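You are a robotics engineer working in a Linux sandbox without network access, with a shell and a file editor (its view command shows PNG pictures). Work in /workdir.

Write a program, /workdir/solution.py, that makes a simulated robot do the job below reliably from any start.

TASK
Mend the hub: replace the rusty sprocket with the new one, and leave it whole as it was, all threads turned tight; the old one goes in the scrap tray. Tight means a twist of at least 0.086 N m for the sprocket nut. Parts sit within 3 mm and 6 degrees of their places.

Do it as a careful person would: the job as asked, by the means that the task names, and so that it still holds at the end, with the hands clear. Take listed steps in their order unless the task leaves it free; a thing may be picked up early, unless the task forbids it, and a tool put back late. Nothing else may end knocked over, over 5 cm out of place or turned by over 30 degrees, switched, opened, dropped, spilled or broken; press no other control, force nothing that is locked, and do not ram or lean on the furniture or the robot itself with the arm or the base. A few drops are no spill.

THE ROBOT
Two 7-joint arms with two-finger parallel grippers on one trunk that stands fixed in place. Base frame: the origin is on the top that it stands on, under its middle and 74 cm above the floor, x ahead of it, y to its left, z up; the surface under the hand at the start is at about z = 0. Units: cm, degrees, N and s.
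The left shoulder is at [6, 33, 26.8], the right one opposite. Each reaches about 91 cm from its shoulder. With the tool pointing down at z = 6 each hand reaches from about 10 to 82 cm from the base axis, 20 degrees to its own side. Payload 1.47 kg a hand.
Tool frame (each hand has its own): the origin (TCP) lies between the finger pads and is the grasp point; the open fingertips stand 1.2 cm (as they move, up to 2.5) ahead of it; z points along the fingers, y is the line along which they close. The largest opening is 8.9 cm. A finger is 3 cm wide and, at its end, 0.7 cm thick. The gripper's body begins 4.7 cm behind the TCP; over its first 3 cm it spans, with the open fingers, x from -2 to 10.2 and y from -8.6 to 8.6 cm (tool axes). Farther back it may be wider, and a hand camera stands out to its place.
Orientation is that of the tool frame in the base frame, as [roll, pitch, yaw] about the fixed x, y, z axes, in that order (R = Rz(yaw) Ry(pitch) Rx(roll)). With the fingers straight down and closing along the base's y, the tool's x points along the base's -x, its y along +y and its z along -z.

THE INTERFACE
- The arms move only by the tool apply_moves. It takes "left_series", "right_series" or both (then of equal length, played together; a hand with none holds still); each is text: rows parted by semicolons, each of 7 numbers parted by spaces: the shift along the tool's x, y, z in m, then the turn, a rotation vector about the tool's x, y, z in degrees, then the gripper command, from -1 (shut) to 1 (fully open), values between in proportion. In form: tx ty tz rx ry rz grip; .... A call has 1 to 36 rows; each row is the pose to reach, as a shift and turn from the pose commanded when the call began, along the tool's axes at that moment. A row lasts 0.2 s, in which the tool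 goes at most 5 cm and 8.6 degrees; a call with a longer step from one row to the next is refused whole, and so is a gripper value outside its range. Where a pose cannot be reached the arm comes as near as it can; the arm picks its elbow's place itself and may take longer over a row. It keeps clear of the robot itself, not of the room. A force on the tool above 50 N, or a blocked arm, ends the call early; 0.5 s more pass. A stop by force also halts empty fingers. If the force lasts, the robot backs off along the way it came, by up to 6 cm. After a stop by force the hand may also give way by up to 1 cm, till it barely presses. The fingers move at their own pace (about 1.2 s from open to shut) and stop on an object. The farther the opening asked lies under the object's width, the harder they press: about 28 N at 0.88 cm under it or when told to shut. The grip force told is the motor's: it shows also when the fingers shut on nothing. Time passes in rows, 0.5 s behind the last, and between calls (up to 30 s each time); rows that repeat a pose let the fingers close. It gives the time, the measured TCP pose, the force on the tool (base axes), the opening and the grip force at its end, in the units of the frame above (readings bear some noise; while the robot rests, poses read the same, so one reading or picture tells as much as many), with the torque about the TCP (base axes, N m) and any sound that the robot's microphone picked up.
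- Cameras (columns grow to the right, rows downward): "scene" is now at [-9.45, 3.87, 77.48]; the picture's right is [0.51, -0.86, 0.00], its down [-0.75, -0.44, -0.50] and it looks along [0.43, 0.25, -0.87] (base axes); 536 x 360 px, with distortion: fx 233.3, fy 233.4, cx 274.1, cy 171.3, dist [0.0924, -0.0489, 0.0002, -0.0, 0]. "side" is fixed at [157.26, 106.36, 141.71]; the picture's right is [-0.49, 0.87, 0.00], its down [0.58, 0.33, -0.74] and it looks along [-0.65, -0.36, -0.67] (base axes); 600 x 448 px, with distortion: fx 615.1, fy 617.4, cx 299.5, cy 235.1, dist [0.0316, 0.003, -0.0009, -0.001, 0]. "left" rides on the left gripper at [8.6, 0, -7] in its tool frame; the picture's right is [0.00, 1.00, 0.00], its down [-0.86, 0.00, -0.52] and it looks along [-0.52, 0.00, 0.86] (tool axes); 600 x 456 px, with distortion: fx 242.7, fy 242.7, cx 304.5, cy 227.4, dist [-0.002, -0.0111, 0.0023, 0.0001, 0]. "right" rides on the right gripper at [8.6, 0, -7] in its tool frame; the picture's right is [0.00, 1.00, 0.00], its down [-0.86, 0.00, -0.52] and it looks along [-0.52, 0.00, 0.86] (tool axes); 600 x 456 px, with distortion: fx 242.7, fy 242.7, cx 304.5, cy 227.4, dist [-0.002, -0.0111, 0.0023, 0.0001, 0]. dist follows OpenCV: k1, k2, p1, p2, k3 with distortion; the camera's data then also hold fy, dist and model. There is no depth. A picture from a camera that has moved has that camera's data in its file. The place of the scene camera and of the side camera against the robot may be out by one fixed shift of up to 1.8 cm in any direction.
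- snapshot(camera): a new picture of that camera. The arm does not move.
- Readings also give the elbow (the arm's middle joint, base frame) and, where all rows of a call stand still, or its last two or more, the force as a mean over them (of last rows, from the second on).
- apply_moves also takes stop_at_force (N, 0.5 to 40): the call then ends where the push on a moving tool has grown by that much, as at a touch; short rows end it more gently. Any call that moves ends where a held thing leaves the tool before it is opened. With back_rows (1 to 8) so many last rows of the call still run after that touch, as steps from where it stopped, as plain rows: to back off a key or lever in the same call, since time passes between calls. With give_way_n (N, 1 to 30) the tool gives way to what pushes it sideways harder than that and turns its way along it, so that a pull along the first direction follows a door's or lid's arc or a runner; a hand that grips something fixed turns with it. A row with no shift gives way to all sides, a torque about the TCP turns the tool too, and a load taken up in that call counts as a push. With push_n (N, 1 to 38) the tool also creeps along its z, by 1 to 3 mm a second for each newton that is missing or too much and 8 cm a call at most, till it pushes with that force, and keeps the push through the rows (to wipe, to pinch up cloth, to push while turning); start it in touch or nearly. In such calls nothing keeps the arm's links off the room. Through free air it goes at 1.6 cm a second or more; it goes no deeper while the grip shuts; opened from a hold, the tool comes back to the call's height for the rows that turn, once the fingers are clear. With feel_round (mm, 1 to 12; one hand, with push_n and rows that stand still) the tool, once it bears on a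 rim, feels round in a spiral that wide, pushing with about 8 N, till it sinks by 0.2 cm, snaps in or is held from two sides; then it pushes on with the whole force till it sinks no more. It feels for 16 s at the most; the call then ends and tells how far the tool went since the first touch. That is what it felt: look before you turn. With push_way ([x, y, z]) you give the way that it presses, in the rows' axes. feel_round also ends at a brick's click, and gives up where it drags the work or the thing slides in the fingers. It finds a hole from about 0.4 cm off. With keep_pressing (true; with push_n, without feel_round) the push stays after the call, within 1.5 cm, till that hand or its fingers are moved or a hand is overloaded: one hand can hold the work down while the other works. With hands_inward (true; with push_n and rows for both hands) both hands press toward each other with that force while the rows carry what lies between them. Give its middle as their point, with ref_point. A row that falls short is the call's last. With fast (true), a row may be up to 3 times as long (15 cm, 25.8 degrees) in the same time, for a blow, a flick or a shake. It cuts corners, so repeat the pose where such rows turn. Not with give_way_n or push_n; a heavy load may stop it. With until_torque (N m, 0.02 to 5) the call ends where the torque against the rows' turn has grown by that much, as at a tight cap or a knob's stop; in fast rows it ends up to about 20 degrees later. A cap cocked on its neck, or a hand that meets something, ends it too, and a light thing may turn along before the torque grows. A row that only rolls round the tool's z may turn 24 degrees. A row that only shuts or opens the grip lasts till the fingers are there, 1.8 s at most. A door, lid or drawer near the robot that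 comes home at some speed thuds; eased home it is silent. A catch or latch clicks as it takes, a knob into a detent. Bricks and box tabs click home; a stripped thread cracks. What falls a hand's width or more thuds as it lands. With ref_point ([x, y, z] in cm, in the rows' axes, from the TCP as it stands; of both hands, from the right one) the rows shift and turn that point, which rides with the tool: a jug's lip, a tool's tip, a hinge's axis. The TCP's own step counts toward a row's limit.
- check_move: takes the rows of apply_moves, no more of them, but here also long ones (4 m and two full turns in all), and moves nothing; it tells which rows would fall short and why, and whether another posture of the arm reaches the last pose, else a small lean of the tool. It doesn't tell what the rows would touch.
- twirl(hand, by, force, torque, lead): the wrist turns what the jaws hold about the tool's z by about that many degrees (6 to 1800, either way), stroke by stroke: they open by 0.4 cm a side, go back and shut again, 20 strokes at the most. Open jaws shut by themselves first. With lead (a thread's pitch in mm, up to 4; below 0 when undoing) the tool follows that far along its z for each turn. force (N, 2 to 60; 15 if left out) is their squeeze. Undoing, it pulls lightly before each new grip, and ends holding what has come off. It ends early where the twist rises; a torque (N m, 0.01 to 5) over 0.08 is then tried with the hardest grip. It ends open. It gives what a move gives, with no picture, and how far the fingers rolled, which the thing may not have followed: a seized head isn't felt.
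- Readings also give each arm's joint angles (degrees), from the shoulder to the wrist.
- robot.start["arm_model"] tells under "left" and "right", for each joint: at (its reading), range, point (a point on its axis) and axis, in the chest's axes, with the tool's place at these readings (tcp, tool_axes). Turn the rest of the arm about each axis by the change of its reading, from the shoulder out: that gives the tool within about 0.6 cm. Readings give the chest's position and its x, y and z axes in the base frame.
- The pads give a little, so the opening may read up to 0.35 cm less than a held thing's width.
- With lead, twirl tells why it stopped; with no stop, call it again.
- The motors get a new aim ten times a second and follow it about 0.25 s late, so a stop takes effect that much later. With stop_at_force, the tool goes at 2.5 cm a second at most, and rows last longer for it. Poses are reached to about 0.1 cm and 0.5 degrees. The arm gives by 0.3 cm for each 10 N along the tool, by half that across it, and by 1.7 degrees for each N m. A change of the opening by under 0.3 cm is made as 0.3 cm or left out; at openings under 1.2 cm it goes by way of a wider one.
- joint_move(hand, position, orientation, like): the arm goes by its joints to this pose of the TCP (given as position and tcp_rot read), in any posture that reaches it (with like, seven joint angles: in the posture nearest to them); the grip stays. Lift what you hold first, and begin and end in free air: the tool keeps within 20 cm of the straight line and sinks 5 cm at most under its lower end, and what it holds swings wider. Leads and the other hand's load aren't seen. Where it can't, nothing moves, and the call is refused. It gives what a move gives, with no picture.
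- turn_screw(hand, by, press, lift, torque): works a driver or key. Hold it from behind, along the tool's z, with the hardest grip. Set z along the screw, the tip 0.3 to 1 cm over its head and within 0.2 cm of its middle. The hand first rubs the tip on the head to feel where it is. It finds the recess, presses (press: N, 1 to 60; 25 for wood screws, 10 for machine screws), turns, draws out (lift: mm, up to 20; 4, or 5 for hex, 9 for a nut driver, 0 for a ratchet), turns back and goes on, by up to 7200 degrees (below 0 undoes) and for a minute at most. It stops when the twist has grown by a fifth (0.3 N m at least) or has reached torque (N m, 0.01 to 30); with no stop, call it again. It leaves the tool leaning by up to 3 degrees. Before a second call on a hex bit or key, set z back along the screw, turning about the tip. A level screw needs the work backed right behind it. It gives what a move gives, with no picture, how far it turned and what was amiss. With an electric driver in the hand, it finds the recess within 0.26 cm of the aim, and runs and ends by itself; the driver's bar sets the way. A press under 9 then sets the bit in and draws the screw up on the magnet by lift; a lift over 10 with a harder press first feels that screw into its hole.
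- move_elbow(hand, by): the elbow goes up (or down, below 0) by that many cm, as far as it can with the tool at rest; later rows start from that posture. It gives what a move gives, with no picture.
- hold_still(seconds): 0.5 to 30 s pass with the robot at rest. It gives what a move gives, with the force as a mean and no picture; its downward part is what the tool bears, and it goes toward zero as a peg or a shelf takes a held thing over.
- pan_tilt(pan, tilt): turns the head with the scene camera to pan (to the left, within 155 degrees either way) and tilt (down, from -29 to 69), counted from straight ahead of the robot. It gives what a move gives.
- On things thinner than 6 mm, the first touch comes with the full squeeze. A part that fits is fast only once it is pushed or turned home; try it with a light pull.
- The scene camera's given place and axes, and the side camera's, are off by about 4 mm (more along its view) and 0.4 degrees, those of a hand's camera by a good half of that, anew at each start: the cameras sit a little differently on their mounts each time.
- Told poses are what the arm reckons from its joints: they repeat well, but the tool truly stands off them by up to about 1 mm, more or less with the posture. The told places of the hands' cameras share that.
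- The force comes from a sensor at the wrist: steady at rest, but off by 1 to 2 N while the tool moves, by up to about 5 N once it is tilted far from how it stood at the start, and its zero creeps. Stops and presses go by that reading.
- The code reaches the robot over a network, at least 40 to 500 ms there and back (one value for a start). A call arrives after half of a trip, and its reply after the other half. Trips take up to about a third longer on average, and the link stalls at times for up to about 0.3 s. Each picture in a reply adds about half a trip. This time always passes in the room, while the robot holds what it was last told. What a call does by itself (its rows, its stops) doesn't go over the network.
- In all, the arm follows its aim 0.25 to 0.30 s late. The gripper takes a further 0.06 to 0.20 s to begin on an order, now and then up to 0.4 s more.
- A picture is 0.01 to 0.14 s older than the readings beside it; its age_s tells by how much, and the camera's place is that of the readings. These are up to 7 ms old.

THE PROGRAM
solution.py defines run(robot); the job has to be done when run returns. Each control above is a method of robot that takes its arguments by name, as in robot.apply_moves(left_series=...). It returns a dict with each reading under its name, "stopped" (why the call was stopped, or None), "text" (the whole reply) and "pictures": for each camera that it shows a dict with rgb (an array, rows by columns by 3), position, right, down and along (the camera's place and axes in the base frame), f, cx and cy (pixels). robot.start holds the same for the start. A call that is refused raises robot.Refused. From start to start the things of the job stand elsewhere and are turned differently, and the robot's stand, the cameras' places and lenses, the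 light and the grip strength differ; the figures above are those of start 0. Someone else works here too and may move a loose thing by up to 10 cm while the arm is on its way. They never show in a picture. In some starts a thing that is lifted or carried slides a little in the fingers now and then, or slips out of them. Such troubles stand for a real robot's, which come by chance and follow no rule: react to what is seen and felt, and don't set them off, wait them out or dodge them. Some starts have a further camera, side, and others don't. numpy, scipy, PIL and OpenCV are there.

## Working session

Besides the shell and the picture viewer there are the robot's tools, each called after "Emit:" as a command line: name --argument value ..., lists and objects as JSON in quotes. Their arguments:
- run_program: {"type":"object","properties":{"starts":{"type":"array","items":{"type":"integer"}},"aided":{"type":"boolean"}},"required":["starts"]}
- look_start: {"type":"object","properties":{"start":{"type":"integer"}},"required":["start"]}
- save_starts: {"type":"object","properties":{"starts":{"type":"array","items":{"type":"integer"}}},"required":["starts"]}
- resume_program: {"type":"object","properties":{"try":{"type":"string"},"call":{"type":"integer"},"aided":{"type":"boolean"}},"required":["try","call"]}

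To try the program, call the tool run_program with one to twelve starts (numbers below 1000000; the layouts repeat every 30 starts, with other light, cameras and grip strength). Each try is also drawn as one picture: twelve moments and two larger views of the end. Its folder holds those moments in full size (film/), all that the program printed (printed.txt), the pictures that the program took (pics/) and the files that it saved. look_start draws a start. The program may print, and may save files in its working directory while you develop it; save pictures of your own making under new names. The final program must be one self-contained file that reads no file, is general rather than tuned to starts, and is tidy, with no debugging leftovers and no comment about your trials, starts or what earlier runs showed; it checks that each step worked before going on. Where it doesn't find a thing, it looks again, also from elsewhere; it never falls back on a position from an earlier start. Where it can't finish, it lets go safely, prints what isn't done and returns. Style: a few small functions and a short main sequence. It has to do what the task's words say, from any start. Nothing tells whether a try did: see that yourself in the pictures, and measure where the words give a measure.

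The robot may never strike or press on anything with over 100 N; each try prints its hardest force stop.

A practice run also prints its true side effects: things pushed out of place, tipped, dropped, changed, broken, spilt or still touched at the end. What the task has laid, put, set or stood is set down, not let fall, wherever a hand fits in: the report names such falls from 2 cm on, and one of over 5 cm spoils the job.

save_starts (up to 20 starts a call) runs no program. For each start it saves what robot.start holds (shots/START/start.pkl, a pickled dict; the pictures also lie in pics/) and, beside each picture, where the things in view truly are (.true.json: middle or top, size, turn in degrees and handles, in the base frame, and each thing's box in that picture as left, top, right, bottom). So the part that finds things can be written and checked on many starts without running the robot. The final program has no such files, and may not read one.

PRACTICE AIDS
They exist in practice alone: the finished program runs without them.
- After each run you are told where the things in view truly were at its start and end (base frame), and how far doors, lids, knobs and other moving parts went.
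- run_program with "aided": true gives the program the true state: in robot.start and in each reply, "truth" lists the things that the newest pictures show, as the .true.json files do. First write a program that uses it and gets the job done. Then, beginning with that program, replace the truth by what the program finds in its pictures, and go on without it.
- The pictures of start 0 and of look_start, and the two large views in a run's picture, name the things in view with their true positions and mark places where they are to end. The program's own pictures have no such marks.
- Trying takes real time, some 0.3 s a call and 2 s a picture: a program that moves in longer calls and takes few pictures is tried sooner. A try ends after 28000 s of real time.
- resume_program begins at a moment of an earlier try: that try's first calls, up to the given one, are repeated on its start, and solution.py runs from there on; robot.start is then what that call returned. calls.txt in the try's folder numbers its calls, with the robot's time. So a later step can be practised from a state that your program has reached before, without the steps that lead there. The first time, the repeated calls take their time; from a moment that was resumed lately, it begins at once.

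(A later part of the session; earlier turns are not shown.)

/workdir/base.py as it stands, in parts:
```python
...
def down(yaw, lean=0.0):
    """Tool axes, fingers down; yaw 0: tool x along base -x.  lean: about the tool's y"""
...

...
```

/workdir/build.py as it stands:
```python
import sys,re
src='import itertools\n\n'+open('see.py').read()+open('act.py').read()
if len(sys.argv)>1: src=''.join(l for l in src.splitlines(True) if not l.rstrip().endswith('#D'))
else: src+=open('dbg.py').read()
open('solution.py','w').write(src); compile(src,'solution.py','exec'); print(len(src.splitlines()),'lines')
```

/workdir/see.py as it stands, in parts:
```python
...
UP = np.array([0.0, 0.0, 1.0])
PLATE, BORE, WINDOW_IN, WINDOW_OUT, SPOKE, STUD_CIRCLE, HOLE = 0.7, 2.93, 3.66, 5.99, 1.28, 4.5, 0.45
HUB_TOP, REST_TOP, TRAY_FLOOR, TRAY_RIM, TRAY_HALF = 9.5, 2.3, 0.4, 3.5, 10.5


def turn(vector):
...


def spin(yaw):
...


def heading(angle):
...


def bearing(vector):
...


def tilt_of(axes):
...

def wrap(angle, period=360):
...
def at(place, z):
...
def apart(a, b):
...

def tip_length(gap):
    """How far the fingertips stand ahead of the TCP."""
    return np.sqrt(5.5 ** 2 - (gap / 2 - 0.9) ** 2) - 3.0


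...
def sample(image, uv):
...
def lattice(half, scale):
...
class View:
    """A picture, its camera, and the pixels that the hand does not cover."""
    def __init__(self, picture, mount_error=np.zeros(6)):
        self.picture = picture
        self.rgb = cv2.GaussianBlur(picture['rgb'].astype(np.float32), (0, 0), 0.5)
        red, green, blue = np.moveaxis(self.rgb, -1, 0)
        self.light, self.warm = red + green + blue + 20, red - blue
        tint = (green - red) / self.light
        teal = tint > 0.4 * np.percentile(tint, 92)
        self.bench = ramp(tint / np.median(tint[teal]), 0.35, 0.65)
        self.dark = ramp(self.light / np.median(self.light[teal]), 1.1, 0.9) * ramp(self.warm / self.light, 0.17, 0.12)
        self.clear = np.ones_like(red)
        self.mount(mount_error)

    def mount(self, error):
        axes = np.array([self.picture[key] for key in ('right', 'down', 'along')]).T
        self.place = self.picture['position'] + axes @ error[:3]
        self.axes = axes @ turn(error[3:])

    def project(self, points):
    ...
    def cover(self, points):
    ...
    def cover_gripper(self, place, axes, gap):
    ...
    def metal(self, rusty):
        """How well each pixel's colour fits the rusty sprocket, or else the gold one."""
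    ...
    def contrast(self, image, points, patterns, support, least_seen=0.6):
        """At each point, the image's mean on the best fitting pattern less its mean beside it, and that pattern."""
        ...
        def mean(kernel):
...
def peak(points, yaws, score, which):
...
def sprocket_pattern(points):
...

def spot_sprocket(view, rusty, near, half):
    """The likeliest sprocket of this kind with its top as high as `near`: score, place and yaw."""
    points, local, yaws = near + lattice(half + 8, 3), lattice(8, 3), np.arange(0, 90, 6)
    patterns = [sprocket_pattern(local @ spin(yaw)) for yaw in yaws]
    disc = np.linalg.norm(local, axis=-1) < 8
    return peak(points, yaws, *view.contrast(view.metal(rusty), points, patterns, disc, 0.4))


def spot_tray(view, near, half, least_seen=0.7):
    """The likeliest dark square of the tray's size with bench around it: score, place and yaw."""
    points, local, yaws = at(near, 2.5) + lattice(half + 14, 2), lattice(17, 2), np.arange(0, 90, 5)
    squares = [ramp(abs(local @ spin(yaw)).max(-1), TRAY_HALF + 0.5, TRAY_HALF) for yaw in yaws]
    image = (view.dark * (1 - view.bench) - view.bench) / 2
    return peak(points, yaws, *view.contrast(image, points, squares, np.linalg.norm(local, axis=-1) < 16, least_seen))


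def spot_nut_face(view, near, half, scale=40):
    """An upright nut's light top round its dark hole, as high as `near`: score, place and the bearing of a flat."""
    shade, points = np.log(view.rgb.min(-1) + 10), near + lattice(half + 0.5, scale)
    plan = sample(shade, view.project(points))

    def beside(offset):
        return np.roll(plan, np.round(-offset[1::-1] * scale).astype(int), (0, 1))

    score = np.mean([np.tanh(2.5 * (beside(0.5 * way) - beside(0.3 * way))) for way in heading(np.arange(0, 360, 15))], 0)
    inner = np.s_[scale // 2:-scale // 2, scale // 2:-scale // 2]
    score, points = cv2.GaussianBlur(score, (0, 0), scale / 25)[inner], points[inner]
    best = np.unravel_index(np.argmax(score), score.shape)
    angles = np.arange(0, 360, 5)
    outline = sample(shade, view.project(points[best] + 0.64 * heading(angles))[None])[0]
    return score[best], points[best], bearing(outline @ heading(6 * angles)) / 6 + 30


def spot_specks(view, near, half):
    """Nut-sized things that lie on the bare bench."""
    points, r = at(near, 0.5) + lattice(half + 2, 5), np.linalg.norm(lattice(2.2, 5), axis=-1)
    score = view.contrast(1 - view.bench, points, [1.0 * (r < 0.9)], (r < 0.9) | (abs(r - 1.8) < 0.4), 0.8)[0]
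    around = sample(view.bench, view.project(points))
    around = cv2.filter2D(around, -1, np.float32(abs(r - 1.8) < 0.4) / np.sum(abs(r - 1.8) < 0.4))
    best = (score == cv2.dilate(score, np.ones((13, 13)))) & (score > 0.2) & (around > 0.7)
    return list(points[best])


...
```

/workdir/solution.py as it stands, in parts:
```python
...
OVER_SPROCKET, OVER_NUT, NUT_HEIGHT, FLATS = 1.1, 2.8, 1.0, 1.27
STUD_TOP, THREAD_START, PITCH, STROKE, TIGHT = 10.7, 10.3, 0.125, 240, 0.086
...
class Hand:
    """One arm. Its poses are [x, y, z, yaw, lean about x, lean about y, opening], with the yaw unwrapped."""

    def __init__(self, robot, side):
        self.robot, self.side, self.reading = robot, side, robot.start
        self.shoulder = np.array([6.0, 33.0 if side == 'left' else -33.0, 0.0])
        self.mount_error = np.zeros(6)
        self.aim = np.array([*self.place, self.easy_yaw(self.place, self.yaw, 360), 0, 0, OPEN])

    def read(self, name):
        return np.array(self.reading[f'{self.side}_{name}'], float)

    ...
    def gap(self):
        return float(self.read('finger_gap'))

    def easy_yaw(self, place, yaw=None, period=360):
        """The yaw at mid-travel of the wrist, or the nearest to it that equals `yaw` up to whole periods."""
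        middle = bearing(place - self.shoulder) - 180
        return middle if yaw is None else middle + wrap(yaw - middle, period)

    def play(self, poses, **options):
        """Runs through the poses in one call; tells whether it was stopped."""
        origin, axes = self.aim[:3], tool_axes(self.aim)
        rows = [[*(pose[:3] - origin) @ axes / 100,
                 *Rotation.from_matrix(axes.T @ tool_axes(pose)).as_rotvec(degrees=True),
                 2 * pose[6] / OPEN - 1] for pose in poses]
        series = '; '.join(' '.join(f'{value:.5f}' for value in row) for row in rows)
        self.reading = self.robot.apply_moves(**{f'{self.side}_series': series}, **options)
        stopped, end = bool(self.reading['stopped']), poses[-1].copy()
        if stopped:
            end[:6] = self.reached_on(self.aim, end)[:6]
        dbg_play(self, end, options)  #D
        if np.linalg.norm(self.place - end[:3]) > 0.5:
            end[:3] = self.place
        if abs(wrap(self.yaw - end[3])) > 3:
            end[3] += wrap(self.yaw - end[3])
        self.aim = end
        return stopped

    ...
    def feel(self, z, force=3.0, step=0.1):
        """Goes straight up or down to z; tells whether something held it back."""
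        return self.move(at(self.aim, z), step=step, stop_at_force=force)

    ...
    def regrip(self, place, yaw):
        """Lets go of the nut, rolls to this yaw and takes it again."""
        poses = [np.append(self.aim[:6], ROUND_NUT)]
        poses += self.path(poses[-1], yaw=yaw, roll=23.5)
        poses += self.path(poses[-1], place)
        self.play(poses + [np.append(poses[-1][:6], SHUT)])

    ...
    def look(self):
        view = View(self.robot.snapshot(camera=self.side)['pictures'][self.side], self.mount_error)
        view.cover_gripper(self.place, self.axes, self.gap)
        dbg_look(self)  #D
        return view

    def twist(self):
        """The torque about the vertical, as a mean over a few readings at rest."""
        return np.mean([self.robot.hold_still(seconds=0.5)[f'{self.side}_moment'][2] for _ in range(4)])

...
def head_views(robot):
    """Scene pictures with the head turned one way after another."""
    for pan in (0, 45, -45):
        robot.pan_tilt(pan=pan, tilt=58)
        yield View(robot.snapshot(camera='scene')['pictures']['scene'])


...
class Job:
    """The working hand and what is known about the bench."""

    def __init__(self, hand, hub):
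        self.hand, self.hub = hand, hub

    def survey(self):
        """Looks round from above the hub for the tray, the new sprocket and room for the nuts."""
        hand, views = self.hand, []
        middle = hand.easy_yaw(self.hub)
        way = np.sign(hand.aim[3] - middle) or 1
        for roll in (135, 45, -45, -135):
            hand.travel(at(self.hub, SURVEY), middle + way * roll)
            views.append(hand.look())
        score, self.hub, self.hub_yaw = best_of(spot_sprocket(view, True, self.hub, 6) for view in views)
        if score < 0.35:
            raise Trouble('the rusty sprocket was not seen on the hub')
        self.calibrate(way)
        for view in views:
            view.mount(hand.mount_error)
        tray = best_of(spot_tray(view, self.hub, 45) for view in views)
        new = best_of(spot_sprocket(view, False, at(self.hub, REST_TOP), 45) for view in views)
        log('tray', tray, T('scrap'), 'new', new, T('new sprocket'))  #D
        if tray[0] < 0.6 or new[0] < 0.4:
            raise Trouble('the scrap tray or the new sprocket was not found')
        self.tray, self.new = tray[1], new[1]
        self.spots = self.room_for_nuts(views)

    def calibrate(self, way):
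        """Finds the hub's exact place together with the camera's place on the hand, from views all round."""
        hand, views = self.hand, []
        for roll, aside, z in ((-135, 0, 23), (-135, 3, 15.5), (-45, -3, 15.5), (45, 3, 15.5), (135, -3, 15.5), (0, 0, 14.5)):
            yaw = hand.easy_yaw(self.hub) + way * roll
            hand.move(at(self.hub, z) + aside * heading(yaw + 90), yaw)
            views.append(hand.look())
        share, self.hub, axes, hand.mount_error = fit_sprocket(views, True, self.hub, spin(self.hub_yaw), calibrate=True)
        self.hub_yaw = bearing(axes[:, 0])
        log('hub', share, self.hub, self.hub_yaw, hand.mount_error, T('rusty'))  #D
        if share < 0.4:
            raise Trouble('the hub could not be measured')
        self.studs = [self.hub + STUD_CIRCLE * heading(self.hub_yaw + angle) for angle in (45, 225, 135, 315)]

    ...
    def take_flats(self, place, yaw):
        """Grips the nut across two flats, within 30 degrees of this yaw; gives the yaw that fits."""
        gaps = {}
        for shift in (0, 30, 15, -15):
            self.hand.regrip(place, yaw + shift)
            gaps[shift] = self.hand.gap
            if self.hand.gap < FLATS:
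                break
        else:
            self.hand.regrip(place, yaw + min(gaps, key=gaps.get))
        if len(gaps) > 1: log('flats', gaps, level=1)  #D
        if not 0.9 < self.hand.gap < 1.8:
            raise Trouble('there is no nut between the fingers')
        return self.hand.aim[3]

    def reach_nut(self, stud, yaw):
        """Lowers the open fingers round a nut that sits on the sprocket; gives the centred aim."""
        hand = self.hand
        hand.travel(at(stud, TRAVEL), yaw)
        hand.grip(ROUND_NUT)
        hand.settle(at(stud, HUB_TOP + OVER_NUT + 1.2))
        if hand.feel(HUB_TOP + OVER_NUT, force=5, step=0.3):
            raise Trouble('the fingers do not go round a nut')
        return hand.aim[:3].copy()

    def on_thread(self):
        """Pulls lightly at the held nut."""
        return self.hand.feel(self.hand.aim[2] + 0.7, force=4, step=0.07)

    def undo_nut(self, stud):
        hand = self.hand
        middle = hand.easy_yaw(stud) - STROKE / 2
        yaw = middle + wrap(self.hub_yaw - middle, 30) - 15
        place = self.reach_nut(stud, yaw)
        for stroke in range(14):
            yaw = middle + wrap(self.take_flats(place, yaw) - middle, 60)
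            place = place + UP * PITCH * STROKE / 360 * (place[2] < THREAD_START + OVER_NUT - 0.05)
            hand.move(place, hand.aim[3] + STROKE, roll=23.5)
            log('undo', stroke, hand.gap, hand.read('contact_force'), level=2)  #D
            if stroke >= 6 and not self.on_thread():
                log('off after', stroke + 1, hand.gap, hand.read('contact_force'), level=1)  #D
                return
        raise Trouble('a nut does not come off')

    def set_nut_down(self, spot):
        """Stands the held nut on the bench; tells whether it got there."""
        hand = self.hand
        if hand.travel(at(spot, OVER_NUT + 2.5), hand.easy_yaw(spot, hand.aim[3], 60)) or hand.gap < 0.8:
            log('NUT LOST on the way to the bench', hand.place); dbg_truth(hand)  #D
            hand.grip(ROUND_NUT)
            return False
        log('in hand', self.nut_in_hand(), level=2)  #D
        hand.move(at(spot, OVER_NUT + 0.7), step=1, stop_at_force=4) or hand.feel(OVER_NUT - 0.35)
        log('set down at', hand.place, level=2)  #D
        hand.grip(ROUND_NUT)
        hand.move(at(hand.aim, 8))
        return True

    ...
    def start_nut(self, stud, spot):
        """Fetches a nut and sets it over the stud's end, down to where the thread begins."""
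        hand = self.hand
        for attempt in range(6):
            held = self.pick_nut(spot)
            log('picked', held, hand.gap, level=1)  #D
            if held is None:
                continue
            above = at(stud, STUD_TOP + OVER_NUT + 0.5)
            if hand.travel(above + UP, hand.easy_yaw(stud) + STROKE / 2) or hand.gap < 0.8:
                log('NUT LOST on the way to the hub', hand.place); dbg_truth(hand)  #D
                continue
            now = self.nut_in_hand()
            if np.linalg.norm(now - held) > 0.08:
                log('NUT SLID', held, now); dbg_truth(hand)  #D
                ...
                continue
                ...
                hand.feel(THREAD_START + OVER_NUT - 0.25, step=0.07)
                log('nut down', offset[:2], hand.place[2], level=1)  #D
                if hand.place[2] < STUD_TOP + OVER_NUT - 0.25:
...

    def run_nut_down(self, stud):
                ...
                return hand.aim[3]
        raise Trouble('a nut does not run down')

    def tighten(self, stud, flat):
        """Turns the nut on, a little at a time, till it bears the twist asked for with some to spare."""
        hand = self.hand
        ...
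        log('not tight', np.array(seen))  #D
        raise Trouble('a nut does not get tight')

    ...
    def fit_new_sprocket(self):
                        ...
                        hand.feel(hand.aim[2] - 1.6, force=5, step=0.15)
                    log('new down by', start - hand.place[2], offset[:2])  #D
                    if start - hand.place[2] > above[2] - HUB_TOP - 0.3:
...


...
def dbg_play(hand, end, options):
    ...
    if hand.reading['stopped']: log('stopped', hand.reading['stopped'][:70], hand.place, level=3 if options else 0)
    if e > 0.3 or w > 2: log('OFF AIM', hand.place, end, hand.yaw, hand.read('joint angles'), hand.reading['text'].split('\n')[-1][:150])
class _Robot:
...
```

```bash
cd /workdir && cp act.py act_v1.py && cp see.py see_v1.py && python - <<'E'
s=open('see.py').read()
a=s.index('def spot_sprocket'); b=s.index('def spot_tray')
s=s[:a]+'''def spot_sprocket(view, rusty, near, half, lean=(0, 0)):
    """The likeliest sprocket of this kind whose top lies in the plane through `near`: score, place and axes."""
    plane = turn([*lean, 0])
    points, local, yaws = near + lattice(half + 8, 3) @ plane.T, lattice(8, 3), np.arange(0, 90, 6)
    patterns = [sprocket_pattern(local @ spin(yaw)) for yaw in yaws]
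    disc = np.linalg.norm(local, axis=-1) < 8
    score, place, yaw = peak(points, yaws, *view.contrast(view.metal(rusty), points, patterns, disc, 0.4))
    return score, place, plane @ spin(yaw)


'''+s[b:]
a=s.index('def spot_nut_face'); b=s.index('def spot_specks')
s=s[:a]+'''def rim_scores(view, points, scale):
    """How much each point of a level lattice looks like the dark hole in a nut's light top."""
    plan = sample(view.shade, view.project(points))

    def beside(offset):
        return np.roll(plan, np.round(-offset[1::-1] * scale).astype(int), (0, 1))

    score = np.mean([np.tanh(2.5 * (beside(0.5 * way) - beside(0.3 * way))) for way in heading(np.arange(0, 360, 15))], 0)
    return cv2.GaussianBlur(score, (0, 0), scale / 25) * np.pad(np.ones(np.subtract(score.shape, scale)), scale // 2)


def spot_nut_face(view, near, half):
    """An upright nut's top, as high as `near`: score, place and the bearing of a flat."""
    points, angles = near + lattice(half + 0.5, 40), np.arange(0, 360, 5)
    score = rim_scores(view, points, 40)
    best = np.unravel_index(np.argmax(score), score.shape)
    outline = sample(view.shade, view.project(points[best] + 0.64 * heading(angles))[None])[0]
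    return score[best], points[best], bearing(outline @ heading(6 * angles)) / 6 + 30


def spot_nut_anywhere(views, near, half, known):
    """The likeliest upright nut at any height that two of the views agree on, other than the known: score and place."""
    plan, results = at(near, 0) + lattice(half, 10), []
    fresh = np.all([apart(plan.T, place).T > 1 for place in known], 0)
    for z in np.arange(NUT_HEIGHT, STUD_TOP + NUT_HEIGHT, 0.2):
        points = plan + z * UP
        scores = [rim_scores(view, points, 10) * sample(view.clear, view.project(points)) for view in views]
        score = np.sort(scores, 0)[-2] * fresh
        results.append((score.max(), points.reshape(-1, 3)[score.argmax()]))
    return best_of(results)


'''+s[b:]
s=s.replace("        self.clear = np.ones_like(red)\n","        self.shade = np.log(self.rgb.min(-1) + 10)\n        self.clear = np.ones_like(red)\n")
s=s.replace("def tip_length(gap):",'''def lean_of(axes):
    """The turn about the level axes that tips the vertical to the z of these axes."""
    return np.cross(UP, axes[:, 2])[:2] / np.sinc(tilt_of(axes) / 180) * 180 / np.pi


def best_of(results):
    return max(results, key=lambda result: result[0])


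def tip_length(gap):''')
s=s.replace("HUB_TOP, REST_TOP, TRAY_FLOOR, TRAY_RIM, TRAY_HALF = 9.5, 2.3, 0.4, 3.5, 10.5\n","HUB_TOP, REST_TOP, TRAY_FLOOR, TRAY_RIM, TRAY_HALF = 9.5, 2.3, 0.4, 3.5, 10.5\nSTUD_TOP, THREAD_START, PITCH, NUT_HEIGHT, FLATS = 10.7, 10.3, 0.125, 1.0, 1.27\n")
open('see.py','w').write(s)
E
cat > act.py <<'E'


FLIP = np.diag([-1.0, 1.0, -1.0])
OPEN, ROUND_SPROCKET, ROUND_NUT, SHUT = 8.88, 8.3, 2.3, 0.0
TRAVEL, LOOKOUT, SURVEY = 16.0, 18.5, 35.0
OVER_SPROCKET, OVER_NUT = 1.1, 2.8
STROKE, TIGHT = 240, 0.086
STIFFNESS = 70.0  # N for each cm that the tool is pushed aside
BODY = np.array([(10.5, 3, 0), (10.5, -3, 0), (5, 7, 0), (5, -7, 0), (-2.5, 7, 0), (-2.5, -7, 0), (-3, 0, 0)])


class Setback(Exception):
    """A step that went wrong."""


class Slip(Setback):
    """The held thing has left the fingers."""


def insist(step, *arguments, tries=6):
    """Does a step that begins by taking stock, again if it goes wrong."""
    for _ in range(tries - 1):
        try:
            return step(*arguments)
        except Setback as setback:
            print(f'Once more, as {setback}.')
            dbg_setback(step, setback)  #D
    return step(*arguments)


def tool_axes(pose):
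    return turn([pose[4], pose[5], 0]) @ spin(pose[3]) @ FLIP


class Hand:
    """One arm. Its poses are [x, y, z, yaw, lean about x, lean about y, opening], with the yaw unwrapped."""

    def __init__(self, robot, side):
        self.robot, self.side, self.reading = robot, side, robot.start
        self.shoulder = np.array([6.0, 33.0 if side == 'left' else -33.0, 0.0])
        self.mount_error = np.zeros(6)
        self.aim = np.array([*self.place, self.easy_yaw(self.place, self.yaw), 0, 0, OPEN])
        self.whereabouts = None

    def read(self, name):
        return np.array(self.reading[f'{self.side}_{name}'], float)

    @property
    def place(self):
        return self.read('position')

    @property
    def axes(self):
        return Rotation.from_euler('xyz', self.read('tcp_rot'), degrees=True).as_matrix()

    @property
    def yaw(self):
        return bearing(-(turn([*-self.aim[4:6], 0]) @ self.axes if hasattr(self, 'aim') else self.axes)[:, 0])

    @property
    def gap(self):
        return float(self.read('finger_gap'))

    @property
    def holding(self):
        return self.aim[6] == SHUT and self.gap > 0.9

    def easy_yaw(self, place, yaw=None, period=360):
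        """The yaw at mid-travel of the wrist, or the nearest to it that equals `yaw` up to whole periods."""
        middle = bearing(place - self.shoulder) - 180
        return middle if yaw is None else middle + wrap(yaw - middle, period)

    def series(self, poses):
        origin, axes = self.aim[:3], tool_axes(self.aim)
        rows = [[*(pose[:3] - origin) @ axes / 100,
                 *Rotation.from_matrix(axes.T @ tool_axes(pose)).as_rotvec(degrees=True),
                 2 * pose[6] / OPEN - 1] for pose in poses]
        return {f'{self.side}_series': '; '.join(' '.join(f'{value:.5f}' for value in row) for row in rows)}

    def reaches(self, *poses):
        return 'short' not in self.robot.check_move(**self.series(poses))['text']

    def play(self, poses, **stops):
        """Runs through the poses in one call; tells whether one of the stops asked for has ended it."""
        held, end = self.holding, poses[-1].copy()
        self.reading = self.robot.apply_moves(**self.series(poses), **stops)
        stopped = self.reading['stopped']
        if stopped:
            way = np.vstack([np.linspace(*pair, 30) for pair in zip([self.aim] + poses, poses)])
            end[:6] = way[np.argmin(np.linalg.norm(way[:, :3] - self.place, axis=1) + abs(wrap(way[:, 3] - self.yaw)) / 10), :6]
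        dbg_play(self, end, stops)  #D
        if np.linalg.norm(self.place - end[:3]) > 0.6:
            end[:3] = self.place
        self.aim = end
        if abs(wrap(self.yaw - end[3])) > 3:
            end[3] += wrap(self.yaw - end[3])
        if held:
            self.whereabouts = self.place
            if all(pose[6] == SHUT for pose in poses) and (not self.holding or 'left the tool' in str(stopped)):
                self.grip(SHUT)
                raise Slip('the held part has slipped out')
        if stopped and not stops:
            raise Setback('the arm has met something')
        return bool(stopped)

    def path(self, start, place=None, yaw=None, lean=None, step=3.0, roll=8.0):
        end = start.copy()
        for part, value in ((slice(0, 3), place), (3, yaw), (slice(4, 6), lean)):
            end[part] = end[part] if value is None else value
        change = end - start
        count = max(np.linalg.norm(change[:3]) / step, np.linalg.norm(change[3:6]) / roll, 1)
        return list(np.linspace(start, end, int(np.ceil(count - 1e-6)) + 1)[1:])

    def move(self, place=None, yaw=None, lean=None, step=3.0, roll=8.0, **stops):
        """Goes in a straight line; tells whether one of the stops asked for has ended it."""
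        poses = self.path(self.aim, place, yaw, lean, step, roll)
        poses.append(poses[-1])
        return any(self.play(poses[first:first + 20], **stops) for first in range(0, len(poses), 20))

    def travel(self, place, yaw=None, lean=(0, 0), height=TRAVEL):
        """Goes up, across above the hub's height, and down."""
        yaw = self.easy_yaw(place) if yaw is None else yaw
        if apart(place, self.aim) > 3 or abs(yaw - self.aim[3]) > 35:
            height = max(height, self.aim[2], place[2])
            if self.aim[2] < height - 0.7:
                self.move(at(self.aim, height))
            if place[2] < height - 0.7:
                self.move(at(place, height), yaw, lean)
        self.move(place, yaw, lean)

    def straighten(self):
        """Brings the elbow back over the line from the shoulder to the hand, with the hand in free air."""
        joints = self.read('joint angles')
        like = [joints[0] + joints[2], joints[1], 0, joints[3], 0, joints[5], joints[6]]
        orientation = Rotation.from_matrix(tool_axes(self.aim)).as_euler('xyz', degrees=True)
        with contextlib.suppress(self.robot.Refused):
            self.reading = self.robot.joint_move(hand=self.side, position=self.aim[:3].tolist(), orientation=orientation.tolist(), like=like)
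        log('straighten', joints.round(), self.read('joint angles').round(), self.place - self.aim[:3], level=2)  #D

    def feel(self, z, force=3.0, step=0.1):
        """Goes straight up or down to z; tells whether something held it back."""
        return self.move(at(self.aim, z), step=step, stop_at_force=force)

    def ease(self, rise):
        """Moves the held sprocket up or down in small steps, yielding sideways; tells how far it got."""
        start = self.place[2]
        for _ in range(round(abs(rise) / 0.15)):
            force = self.read('contact_force')
            log('ease', self.place[2] - start, force, level=3)  #D
            if force[2] < -12 if rise > 0 else force[2] > -1.5:
                break
            aside = at(force, 0) / STIFFNESS * (np.hypot(*force[:2]) > 0.8)
            self.move(self.aim[:3] + 0.15 * np.sign(rise) * UP + np.clip(aside, -0.08, 0.08))
        return abs(self.place[2] - start)

    def grip(self, opening):
        self.play([np.append(self.aim[:6], opening)])

    def regrip(self, place, yaw):
        """Lets go of the nut, rolls to this yaw and takes it again."""
        poses = [np.append(self.aim[:6], ROUND_NUT)]
        poses += self.path(poses[-1], yaw=yaw, roll=23.5)
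        poses += self.path(poses[-1], place)
        self.play(poses + [np.append(poses[-1][:6], SHUT)])

    def centred(self, place):
        """The place, shifted the way that a nut on its stud pushes the shut fingers."""
        closing = self.axes[:, 1]
        return place + closing * np.clip(0.6 * closing @ self.read('contact_force') / STIFFNESS, -0.05, 0.05)

    def arrive(self, place, yaw=None, lean=None):
        """Makes a small move by way of a point above, so that the joints do not stick."""
        poses = self.path(self.aim, place + 1.5 * UP, yaw, lean)
        poses += self.path(poses[-1], place, step=0.5)
        self.play(poses + poses[-1:])

    def settle(self, goal):
        """Brings the TCP right to the goal."""
        for gain in (1, 0.6, 0.5, 0.5):
            self.arrive(self.aim[:3] + gain * (goal - self.place))
            log('settle', goal - self.place, level=3)  #D
            if apart(goal, self.place) < 0.035 and abs(goal[2] - self.place[2]) < 0.12:
                break
        self.aim[:3] = self.place

    def look(self):
        view = View(self.robot.snapshot(camera=self.side)['pictures'][self.side], self.mount_error)
        view.cover_gripper(self.place, self.axes, self.gap)
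        dbg_look(self)  #D
        return view

    def twist(self):
        """The torque about the vertical, as a mean over a few readings at rest."""
        return np.mean([self.robot.hold_still(seconds=0.5)[f'{self.side}_moment'][2] for _ in range(4)])

    def park(self):
        outward = heading(bearing(self.aim[:3] - self.shoulder))
        self.move(at(self.aim, 45))
        self.move(at(self.shoulder + 24 * outward, 58))

    def withdraw(self):
        """Sets down whatever is still held, lets go and rises clear."""
        with contextlib.suppress(Setback):
            if self.holding:
                self.feel(1.5, force=5, step=0.3)
        with contextlib.suppress(Setback):
            self.grip(min(self.gap + 1, OPEN))
            self.move(at(self.aim, SURVEY))


def head_views(robot):
    """Scene pictures with the head turned one way after another."""
    for pan in (0, 45, -45):
        robot.pan_tilt(pan=pan, tilt=58)
        yield View(robot.snapshot(camera='scene')['pictures']['scene'])


class Job:
    """The working hand and what is known about the bench."""

    def __init__(self, robot):
        self.robot, self.hand = robot, None

    def find_hub(self):
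        """Finds the rusty sprocket, takes the hand on its side for the work and raises the other out of the way."""
        views = (View(self.robot.start['pictures'][camera]) for camera in ('scene', 'left', 'right'))
        for view in itertools.chain(views, head_views(self.robot)):
            score, self.hub, _ = spot_sprocket(view, True, np.array([35.0, 0.0, HUB_TOP]), 50)
            if score > 0.35:
                self.hand, idle = (Hand(self.robot, side) for side in ('left', 'right')[::1 if self.hub[1] > 0 else -1])
                return idle.park()
        raise Setback('the hub is not in sight')

    def survey(self):
        """Looks round from above the hub for the tray, the new sprocket and room for the nuts."""
        hand, views = self.hand, []
        middle = hand.easy_yaw(self.hub)
        way = np.sign(hand.aim[3] - middle) or 1
        for roll in (135, 45, -45, -135):
            hand.travel(at(self.hub, SURVEY), middle + way * roll)
            views.append(hand.look())
        score, self.hub, axes = best_of(spot_sprocket(view, True, self.hub, 6) for view in views)
        if score < 0.35:
            raise Setback('the rusty sprocket is not seen on the hub')
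        self.calibrate(axes, way)
        for view in views:
            view.mount(hand.mount_error)
        tray = best_of(spot_tray(view, self.hub, 45) for view in views)
        new = best_of(spot_sprocket(view, False, at(self.hub, REST_TOP), 45) for view in views)
        log('tray', tray, T('scrap'), 'new', new[:2], T('new sprocket'))  #D
        if tray[0] < 0.6 or new[0] < 0.4:
            raise Setback('the scrap tray or the new sprocket is not in sight')
        self.tray, self.new = tray[1], new[1]
        self.map_bench(views)

    def calibrate(self, axes, way):
        """Finds the hub's exact place together with the camera's place on the hand, from views all round."""
        hand, views = self.hand, []
        hand.straighten()
        for roll, aside, z in ((-135, 0, 23), (-135, 3, 15.5), (-45, -3, 15.5), (45, 3, 15.5), (135, -3, 15.5), (0, 0, 14.5)):
            yaw = hand.easy_yaw(self.hub) + way * roll
            hand.move(at(self.hub, z) + aside * heading(yaw + 90), yaw)
            views.append(hand.look())
        share, hub, axes, error = fit_sprocket(views, True, self.hub, axes, calibrate=True)
        log('hub', share, hub, bearing(axes[:, 0]), error, T('rusty'))  #D
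        if share < 0.4:
            raise Setback('the hub cannot be measured')
        self.hub, self.hub_yaw, hand.mount_error = hub, bearing(axes[:, 0]), error
        self.studs = [hub + STUD_CIRCLE * heading(self.hub_yaw + angle) for angle in (45, 225, 135, 315)]

    def map_bench(self, views):
        """Notes how far each place lies from anything tall, and picks four spots on the bare bench for the nuts."""
        def distance(place):
            return apart(points.T, place).T

        def clearance(mask):
            mask = cv2.medianBlur(np.uint8(mask), 3)
            return cv2.distanceTransform(mask, cv2.DIST_L2, 5) - cv2.distanceTransform(1 - mask, cv2.DIST_L2, 5)

        points = at(self.hub, 0) + lattice(55, 1)
        bare = np.max([sample(view.bench * view.clear, view.project(points)) for view in views], 0) > 0.5
        low = ((distance(self.tray) < 16) | (distance(self.new) < 12)) & (distance(self.hub) > 12)
        self.room, self.corner = clearance(bare | low), points[0, 0]
        score = (np.minimum(np.minimum(clearance(bare) + 5, self.room), 14) - distance(self.hub) / 5
                 - np.maximum(abs(distance(self.hand.shoulder) - 42) - 13, 0) / 2)
        self.spots, self.ignored = [], []
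        for _ in range(4):
            self.spots.append(points.reshape(-1, 3)[score.argmax()])
            log('spot', self.spots[-1], clearance(bare).flat[score.argmax()], self.room.flat[score.argmax()], apart(self.spots[-1], self.hub), apart(self.spots[-1], self.hand.shoulder), level=1)  #D
            score[distance(self.spots[-1]) < 5] = -np.inf
        dbg_save('map', (bare, low, self.spots, self.hub))  #D

    def roomy_yaws(self, place, yaw=0, period=30):
        """The yaws that equal this one up to whole periods; first those that keep the hand clear of tall things."""
        def cost(yaw):
            outline = place + BODY @ (spin(yaw) @ FLIP).T - self.corner
            room = sample(self.room, outline[None, :, :2]).min() if place[2] < HUB_TOP - 2 else 2
            return abs(yaw - middle) / 100 - min(room, 2)

        middle = self.hand.easy_yaw(place)
        yaws = self.hand.easy_yaw(place, yaw, period) + period * np.arange(-5, 6)
        return sorted(yaws[abs(yaws - middle) < 140], key=cost)

    def reach_nut(self, stud, yaw):
        """Lowers the open fingers round a nut that sits on the sprocket; gives the place of the TCP."""
        hand = self.hand
        hand.travel(at(stud, TRAVEL), yaw)
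        hand.grip(ROUND_NUT)
        hand.straighten()
        hand.settle(at(stud, HUB_TOP + OVER_NUT + 1.2))
        if hand.feel(HUB_TOP + OVER_NUT, force=5, step=0.3):
            raise Setback('the fingers do not go round a nut')
        return hand.aim[:3].copy()

    def take_flats(self, place, yaw):
        """Grips the nut across two flats, at or near this yaw; gives the place that centres the fingers on it."""
        hand, gaps = self.hand, {}
        for shift in (0, 30, 15, -15):
            hand.regrip(place, yaw + shift)
            gaps[shift] = hand.gap
            if hand.gap < FLATS:
                break
        else:
            hand.regrip(place, yaw + min(gaps, key=gaps.get))
        if len(gaps) > 1: log('flats', gaps, level=1)  #D
        if not 0.9 < hand.gap < 1.8:
            raise Setback('there is no nut between the fingers')
        return hand.centred(place)

    def on_thread(self):
        """Pulls lightly at the held nut."""
        return self.hand.feel(self.hand.aim[2] + 0.7, force=4, step=0.07)

    def undo_nut(self, stud):
        hand = self.hand
        first = hand.easy_yaw(stud) - STROKE / 2
        place = self.reach_nut(stud, first + wrap(self.hub_yaw + 30 - first, 60))
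        for stroke in range(16):
            place = self.take_flats(place, first + wrap(hand.aim[3] - first, 60))
            place = at(place, min(place[2] + PITCH * STROKE / 360, THREAD_START + OVER_NUT))
            hand.move(place, hand.aim[3] + STROKE, roll=23.5)
            place = hand.centred(place)
            log('undo', stroke, hand.gap, hand.read('contact_force'), place - stud, level=2)  #D
            if stroke >= 7 and not self.on_thread():
                log('off after', stroke + 1, hand.gap, hand.read('contact_force'), hand.read('joint angles').round(), level=1)  #D
                return
        raise Setback('a nut does not come off')

    def find_nut(self):
        """The middle of a loose nut's top, looked for first where it was last."""
        hand = self.hand
        for near in (hand.whereabouts, self.hub, *self.spots, self.tray, self.new):
            views = []
            for roll in (0, 120, -120):
                hand.travel(at(near, TRAVEL), hand.easy_yaw(near) + roll)
                views.append(hand.look())
                specks = [speck for speck in spot_specks(views[-1], near, 12)
                          if all(apart(speck, other) > 1.5 for other in self.ignored)]
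                if specks:
                    return at(min(specks, key=lambda speck: apart(speck, near)), NUT_HEIGHT)
            score, face = spot_nut_anywhere(views, near, 12, self.ignored)
            log('ANYWHERE', score, face)  #D
            if score > 0.5:
                return face
        raise Setback('a nut is nowhere in sight')

    def nut_in_hand(self):
        """The held nut's top in the tool frame, if it is seen to be upright."""
        hand = self.hand
        score, face, _ = spot_nut_face(hand.look(), hand.place + hand.axes[:, 2] * (OVER_NUT - NUT_HEIGHT), 0.8)
        log('face', score, (face - hand.place) @ hand.axes, level=2)  #D
        return (face - hand.place) @ hand.axes if score > 0.65 else np.full(3, np.inf)

    def pick_nut(self):
        """Finds a loose nut and takes it by its flats."""
        hand = self.hand
        hand.grip(ROUND_NUT)
        face = self.find_nut()
        hand.straighten()
        hand.travel(face + (OVER_NUT + 1) * UP, self.roomy_yaws(face)[0])
        score, face, flat = spot_nut_face(hand.look(), face, 1.5)
        log('nut', score, face, flat, level=1)  #D
        if score < 0.75:
            raise Setback('no nut stands where one was seen')
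        grasp = face + (OVER_NUT - NUT_HEIGHT) * UP
        hand.travel(grasp + 2 * UP, self.roomy_yaws(face, flat + 90, 60)[0])
        hand.settle(grasp + UP)
        if hand.feel(grasp[2], force=4, step=0.25) and hand.place[2] > grasp[2] + 0.4:
            raise Setback('the fingers do not go round a loose nut')
        hand.grip(SHUT)
        if not (hand.holding and hand.gap < FLATS + 0.1):
            log('gap', hand.gap)  #D
            hand.grip(ROUND_NUT)
            raise Setback('a loose nut is not held by its flats')
        hand.move(hand.aim[:3] + UP)

    def set_nut_down(self, spot):
        """Stands the nut on the bench."""
        hand = self.hand
        if not hand.holding:
            self.pick_nut()
        hand.travel(at(spot, OVER_NUT + 1), self.roomy_yaws(spot, hand.aim[3], 60)[0])
        if not hand.feel(OVER_NUT - 0.6):
            raise Setback('the nut does not meet the bench')
        log('set down at', hand.place, level=2)  #D
        hand.grip(ROUND_NUT)
        hand.move(at(hand.aim, 8))

    def take_nuts_off(self):
        self.ignored = list(self.studs)
        for stud, spot in zip(self.studs, self.spots):
            with contextlib.suppress(Slip):
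                self.undo_nut(stud)
            self.ignored.pop(0)
            insist(self.set_nut_down, spot)
            self.ignored.append(spot)

    def start_nut(self, stud, spot):
        """Fetches a nut, sets it over the stud's end and turns it till the thread holds it."""
        hand = self.hand
        if hand.holding:
            self.set_nut_down(spot)
        self.pick_nut()
        held = self.nut_in_hand()
        above = at(stud, STUD_TOP + OVER_NUT + 0.5)
        hand.travel(above + UP, hand.easy_yaw(stud) + STROKE / 2)
        if not np.linalg.norm(self.nut_in_hand() - held) < 0.18:
            raise Setback('the nut has slid in the fingers')
        for offset in [0 * UP, *(0.1 * heading(np.arange(0, 360, 90))), *(0.2 * heading(np.arange(30, 390, 60)))]:
            hand.settle(above + offset - hand.axes[:, 0] * held[0])
            hand.feel(THREAD_START + OVER_NUT - 0.25, step=0.07)
            log('nut down', offset[:2], hand.place[2], hand.read('contact_force'), level=1)  #D
            if hand.place[2] < STUD_TOP + OVER_NUT - 0.25:
                break
        else:
            raise Setback('the nut does not go over its stud')
        place = at(stud, hand.aim[2] - 0.08)
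        for stroke in range(4):
            place = self.turn_nut_on(place, regrip=stroke > 0)[0]
            if stroke and self.on_thread():
                return place
            if stroke:
                hand.feel(place[2] - 0.1, step=0.07)
        raise Setback('the nut does not catch its thread')

    def turn_nut_on(self, place, regrip=True):
        """One stroke down the thread; gives the place for the next, and whether the nut has come to bear."""
        hand = self.hand
        first = hand.easy_yaw(place) + STROKE / 2
        if regrip:
            place = self.take_flats(place, first + wrap(hand.aim[3] - first, 60))
        place = at(place, max(place[2] - PITCH * STROKE / 360, HUB_TOP + OVER_NUT))
        start = hand.aim[3]  #D
        bears = hand.move(place, hand.aim[3] - STROKE, roll=23.5, until_torque=0.1)
        log('on', hand.gap, hand.read('contact_force'), hand.read('moment')[2], place, start - hand.aim[3], bears, level=2)  #D
        return hand.centred(place), bears

    def run_nut_down(self, place):
        """Turns the started nut till it bears on the sprocket; gives the yaw of its flats."""
        for stroke in range(14):
            place, bears = self.turn_nut_on(place)
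            if bears and stroke > 4:
                log('snug', stroke, self.hand.read('joint angles').round(), level=1)  #D
                self.hand.grip(ROUND_NUT)
                return self.hand.aim[3]
        raise Setback('a nut does not run down')

    def put_nuts_on(self):
        self.ignored, self.flats = [], []
        for stud, spot in zip(self.studs, self.spots):
            self.hand.whereabouts = spot
            self.flats.append(self.run_nut_down(insist(self.start_nut, stud, spot, tries=8)))
            self.ignored.append(stud)

    def tighten(self, stud, flat):
        """Turns the nut on, a little at a time, till it bears the twist asked for with some to spare."""
        hand = self.hand
        place = self.reach_nut(stud, hand.easy_yaw(stud, flat, 60))
        zero = hand.twist()
        self.take_flats(place, hand.aim[3])
        seen = []  #D
        for _ in range(20):
            hand.move(yaw=hand.aim[3] - 2)
            seen.append((round(hand.read('moment')[2] - zero, 2), hand.gap))  #D
            if hand.read('moment')[2] - zero > 1.5 * TIGHT and hand.twist() - zero > 1.4 * TIGHT:
                log('tight', zero, np.array(seen).T)  #D
                return hand.grip(ROUND_NUT)
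        log('NOT tight', np.array(seen).T)  #D
        hand.grip(ROUND_NUT)
        raise Setback('a nut does not get tight')

    def tighten_nuts(self):
        for stud, flat in zip(self.studs, self.flats):
            insist(self.tighten, stud, flat, tries=3)

    def locate_sprocket(self, rusty, near, half, lean=(0, 0)):
        """A sprocket's top as seen from where the hand stands: place and axes, or None."""
        view = self.hand.look()
        level = [(near[2], lean)] + [(z, (0, 0)) for z in (PLATE, REST_TOP, STUD_TOP)]
        tipped = [(z + 7.6 * np.sin(np.radians(tilt)), tilt * heading(way)[:2])
                  for z, tilt in ((PLATE, 25), (PLATE, 50), (HUB_TOP - 1, 25)) for way in np.arange(0.0, 360, 45)]
        for planes in (level, tipped):
            guesses = [spot_sprocket(view, rusty, at(near, z), half, lean) for z, lean in planes]
            for score, place, axes in sorted(guesses, key=lambda guess: -guess[0])[:3]:
                share, place, axes, _ = fit_sprocket([view], rusty, place, axes)
                log('locate', score, share, place, tilt_of(axes), level=2)  #D
                if score > 0.25 and share > 0.6:
                    return place, axes if tilt_of(axes) > 2.5 else spin(bearing(axes[:, 0]))
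        return None

    def find_sprocket(self, rusty):
        """Looks for a sprocket, first where it was last."""
        hand = self.hand
        for near in (hand.whereabouts, self.hub):
            for roll in (0, 120, -120):
                hand.travel(at(near, LOOKOUT + 3), hand.easy_yaw(near) + roll)
                found = self.locate_sprocket(rusty, at(near, min(near[2], HUB_TOP)), 18)
                if found:
                    return found
        raise Setback('a sprocket is nowhere in sight')

    def sprocket_grasp(self, place, axes):
        """The pose with the fingers in two opposite windows, square to the sprocket if the arm can do that."""
        lean, normal = lean_of(axes), axes[:, 2]
        yaws = self.roomy_yaws(place, bearing((turn([*-lean, 0]) @ axes)[:, 0]), 90)
        yaws.sort(key=lambda yaw: heading(yaw) @ normal < -0.05)
        for pitch, yaw in itertools.product((0, 6, -6, 12, -12), yaws):
            pose = np.array([*place + normal * (OVER_SPROCKET + 0.026 * abs(pitch)), yaw,
                             *lean + pitch * heading(yaw + 90)[:2], ROUND_SPROCKET])
            half_way = np.array([*at(place, LOOKOUT), (self.hand.aim[3] + yaw) / 2, 0, 0, ROUND_SPROCKET])
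            if self.hand.reaches(half_way, np.append(at(place, LOOKOUT), pose[3:]), pose - [0, 0, 0.5, 0, 0, 0, 0]):
                log('grasp', pitch, pose, level=1)  #D
                return pose
        raise Setback('a sprocket is out of reach')

    def pick_sprocket(self, rusty):
        """Finds a sprocket, takes it by two opposite windows and lifts it free."""
        hand = self.hand
        hand.grip(ROUND_SPROCKET)
        place, axes = self.find_sprocket(rusty)
        hand.straighten()
        grasp = self.sprocket_grasp(place, axes)
        hand.travel(grasp[:3] + 2.5 * axes[:, 2], grasp[3], grasp[4:6], LOOKOUT)
        found = self.locate_sprocket(rusty, place, 4, lean_of(axes))
        if not found or apart(found[0], place) > 1.5:
            raise Setback('the sprocket is not where it was seen')
        grasp[:3] += found[0] - place
        grasp[3] += wrap(bearing((axes.T @ found[1])[:, 0]), 90)
        hand.move(yaw=grasp[3])
        hand.settle(grasp[:3] + 1.5 * axes[:, 2])
        if hand.move(grasp[:3], step=0.25, stop_at_force=5) and np.linalg.norm(hand.place - grasp[:3]) > 0.35:
            raise Setback('the fingers do not go into the windows')
        hand.grip(SHUT)
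        log('gripped', hand.gap, hand.read('contact_force'), level=1)  #D
        if not 6.8 < hand.gap < 8:
            hand.grip(ROUND_SPROCKET)
            raise Setback('the sprocket is not between the fingers')
        if hand.ease(2.4) < 1.9:
            self.let_sprocket_go(2.4)
            raise Setback('the sprocket sticks')

    def let_sprocket_go(self, depth):
        """Lowers the sprocket till it rests, opens the fingers and rises."""
        hand = self.hand
        hand.feel(hand.aim[2] - depth, force=7, step=0.2)
        log('let go at', hand.place, hand.read('contact_force'), level=1)  #D
        hand.grip(ROUND_SPROCKET)
        hand.move(at(hand.aim, LOOKOUT))

    def scrap_sprocket(self):
        hand = self.hand
        if not hand.holding:
            self.pick_sprocket(True)
        for _ in range(4):
            hand.travel(at(self.tray, 11), self.roomy_yaws(self.tray, hand.aim[3], 90)[0], height=LOOKOUT)
            view = hand.look()
            view.cover(hand.place + hand.axes[:, 2] * 1.4 + 8 * heading(np.arange(0, 360, 15)))
            score, self.tray, _ = spot_tray(view, self.tray, 13, 0.08)
            log('tray', score, self.tray, T('scrap'), level=1)  #D
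            if apart(self.tray, hand.place) < 2.5:
                break
        hand.move(at(self.tray, 8))
        self.let_sprocket_go(6.3)
        found = self.locate_sprocket(True, at(self.tray, TRAY_FLOOR + PLATE), 8)
        log('old', found and found[0], T('rusty'))  #D
        if not found or tilt_of(found[1]) > 5 or apart(found[0], self.tray) > 4:
            raise Setback('the rusty sprocket does not lie in the tray')

    def line_up_sprocket(self, goal):
        """Brings the held sprocket level to the goal, with its holes over the studs."""
        hand = self.hand
        for _ in range(6):
            view, guess = hand.look(), hand.place + hand.axes[:, 2] * OVER_SPROCKET
            for pitch in (0, 10, -10, 20, -20):
                share, place, axes, _ = fit_sprocket([view], False, guess, hand.axes @ turn([0, pitch, 0]) @ FLIP)
                if share > 0.6:
                    break
            else:
                self.let_sprocket_go(LOOKOUT - HUB_TOP)
                raise Setback('the sprocket has slid in the fingers')
            lean, twist = -lean_of(axes), wrap(self.hub_yaw - bearing(axes[:, 0]), 90)
            log('level', share, goal - place, lean, twist, (place - hand.place) @ hand.axes, level=2)  #D
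            if apart(goal, place) < 0.035 and abs(goal[2] - place[2]) < 0.15 and abs(twist) < 0.3 and np.hypot(*lean) < 0.8:
                return
            shift = goal + turn([*lean, twist]) @ (hand.place - place) - hand.place
            hand.arrive(hand.aim[:3] + shift * (1 if np.hypot(*shift[:2]) > 0.15 else [0.6, 0.6, 1]), hand.aim[3] + twist, hand.aim[4:6] + lean)

    def fit_sprocket(self):
        hand = self.hand
        if not hand.holding:
            self.pick_sprocket(False)
        above = at(self.hub, STUD_TOP + PLATE + 0.45)
        hand.travel(at(self.hub, TRAVEL), hand.easy_yaw(self.hub, self.hub_yaw, 90), height=LOOKOUT)
        for offset in [0 * UP, 0 * UP, *(0.07 * heading(np.arange(0, 360, 90)))]:
            self.line_up_sprocket(above + offset)
            depth = hand.ease(-2.7)
            log('new down by', depth, offset[:2])  #D
            if depth > 0.9:
                break
            hand.move(hand.aim[:3] + depth * UP)
        self.let_sprocket_go(2)
        found = self.locate_sprocket(False, self.hub, 3)
        log('new', found and (found[0] - self.hub, tilt_of(found[1])), T('new'))  #D
        if not found or tilt_of(found[1]) > 2 or np.linalg.norm(found[0] - self.hub) > 0.3:
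            raise Setback('the new sprocket does not sit on the hub')

    def scrap_old_sprocket(self):
        self.hand.whereabouts = self.hub
        insist(self.scrap_sprocket)

    def fit_new_sprocket(self):
        self.hand.whereabouts = self.new
        insist(self.fit_sprocket)


def run(robot):
    job = Job(robot)
    steps = [job.find_hub, job.survey, job.take_nuts_off, job.scrap_old_sprocket,
             job.fit_new_sprocket, job.put_nuts_on, job.tighten_nuts]
    try:
        while steps:
            steps[0]()
            steps.pop(0)
        print('The hub is mended.')
    except Setback as setback:
        dbg_setback(steps[0], setback)  #D
        print(f'Stopped, as {setback}. Not done:', ', '.join(step.__name__.replace('_', ' ') for step in steps))
    if job.hand:
        job.hand.withdraw()
E
cat > dbg.py <<'E'


import pickle, time, traceback
np.set_printoptions(precision=2, suppress=True, linewidth=220)
_S = dict(t=0, n=0, truth={}, all=[], looks=[], lines=[], saved={}, off=0)
def _fmt(v):
    if isinstance(v, (float, np.floating)): return '%.2f' % v
    if isinstance(v, np.ndarray): return '[' + ' '.join(_fmt(float(x)) for x in v.ravel()).replace('.00 ', ' ') + ']'
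    if isinstance(v, (tuple, list)): return '(' + ' '.join(_fmt(x) for x in v) + ')'
    return str(v)
def log(*a, level=0):
    line = '%d c%d ' % (_S['t'], _S['n']) + ' '.join(_fmt(x) for x in a)
    _S['lines'].append(' ' * level + line)
    open('log.txt', 'a').write(' ' * level + line + '\n')
def T(name):
    return [(t.get('centre') or t.get('top'), t['yaw'], t.get('tilt')) for k, t in _S['truth'].items() if k.startswith(name)][:1]
def dbg_setback(step, setback):
    hand = step.__self__.hand
    log('SETBACK', step.__name__, setback, hand.place, hand.gap)
    dbg_truth(hand)
def dbg_truth(hand):
    r = hand.robot.snapshot(camera=hand.side); dbg_look(hand); r2 = hand.robot.snapshot(camera='scene')
    things = {str(t.get('centre')): t for t in r.get('truth', []) + r2.get('truth', [])}.values()
    log('   T', '; '.join('%s %s %s' % (t['name'].replace('sprocket', '').strip(), _fmt(np.array(t['centre'])), t['tilt']) for t in things if 'sprocket' in t['name'] and 'rest' not in t['name']))
def dbg_look(hand):
    _S['looks'].append(dict(n=_S['n'], side=hand.side, tcp=hand.place, R=hand.axes, gap=hand.gap, err=hand.mount_error.copy(), truth=_S['all'], who=[f.name for f in traceback.extract_stack()[-5:-1]]))
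def dbg_save(k, v): _S['saved'][k] = v
def dbg_play(hand, end, options):
    e = np.linalg.norm(hand.place - end[:3]); w = abs(wrap(hand.yaw - end[3])); stop = hand.reading['stopped']
    if stop: log('stopped' if options and 'as was asked' in stop else 'STOP', stop[:75], hand.place, hand.read('joint angles').round(), level=3 if options else 0)
    if e > 0.45 or w > 2: log('OFF AIM', hand.place, end, hand.yaw, hand.read('joint angles').round())
class _Robot:
    def __init__(s, r): s.r = r; s.start = r.start; s.Refused = r.Refused; s.note(r.start)
    def note(s, r):
        _S['t'] = r.get('t', _S['t'])
        if 'truth' in r and r.get('pictures'):
            _S['all'] = r['truth']
            for t in r['truth']:
                o = _S['truth'].get(t['name'])
                if o and t['name'] in ('scrap tray', 'sprocket rest', 'leaflet') and apart(o['centre'], t['centre']) > 0.3: log('MOVED', t['name'], o['centre'], t['centre'])
                _S['truth'][t['name']] = t
        return r
    def __getattr__(s, name):
        def f(**kw):
            _S['n'] += 1
            return s.note(getattr(s.r, name)(**kw))
        return f
_run = run
def run(robot):
    t0 = time.time()
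    try: _run(_Robot(robot))
    except Exception: print(traceback.format_exc()[-700:])
    finally:
        print('t', int(_S['t']), 'real', int(time.time() - t0))
        pickle.dump((_S['looks'], _S['saved']), open('looks.pkl', 'wb'))
E
sed -i "s/src='import itertools/src='import contextlib\\\\nimport itertools/" build.py && python build.py && head -5 solution.py && python -m pyflakes solution.py 2>/dev/null | head
```

```text
974 lines
import contextlib
import itertools

import cv2
import numpy as np
```

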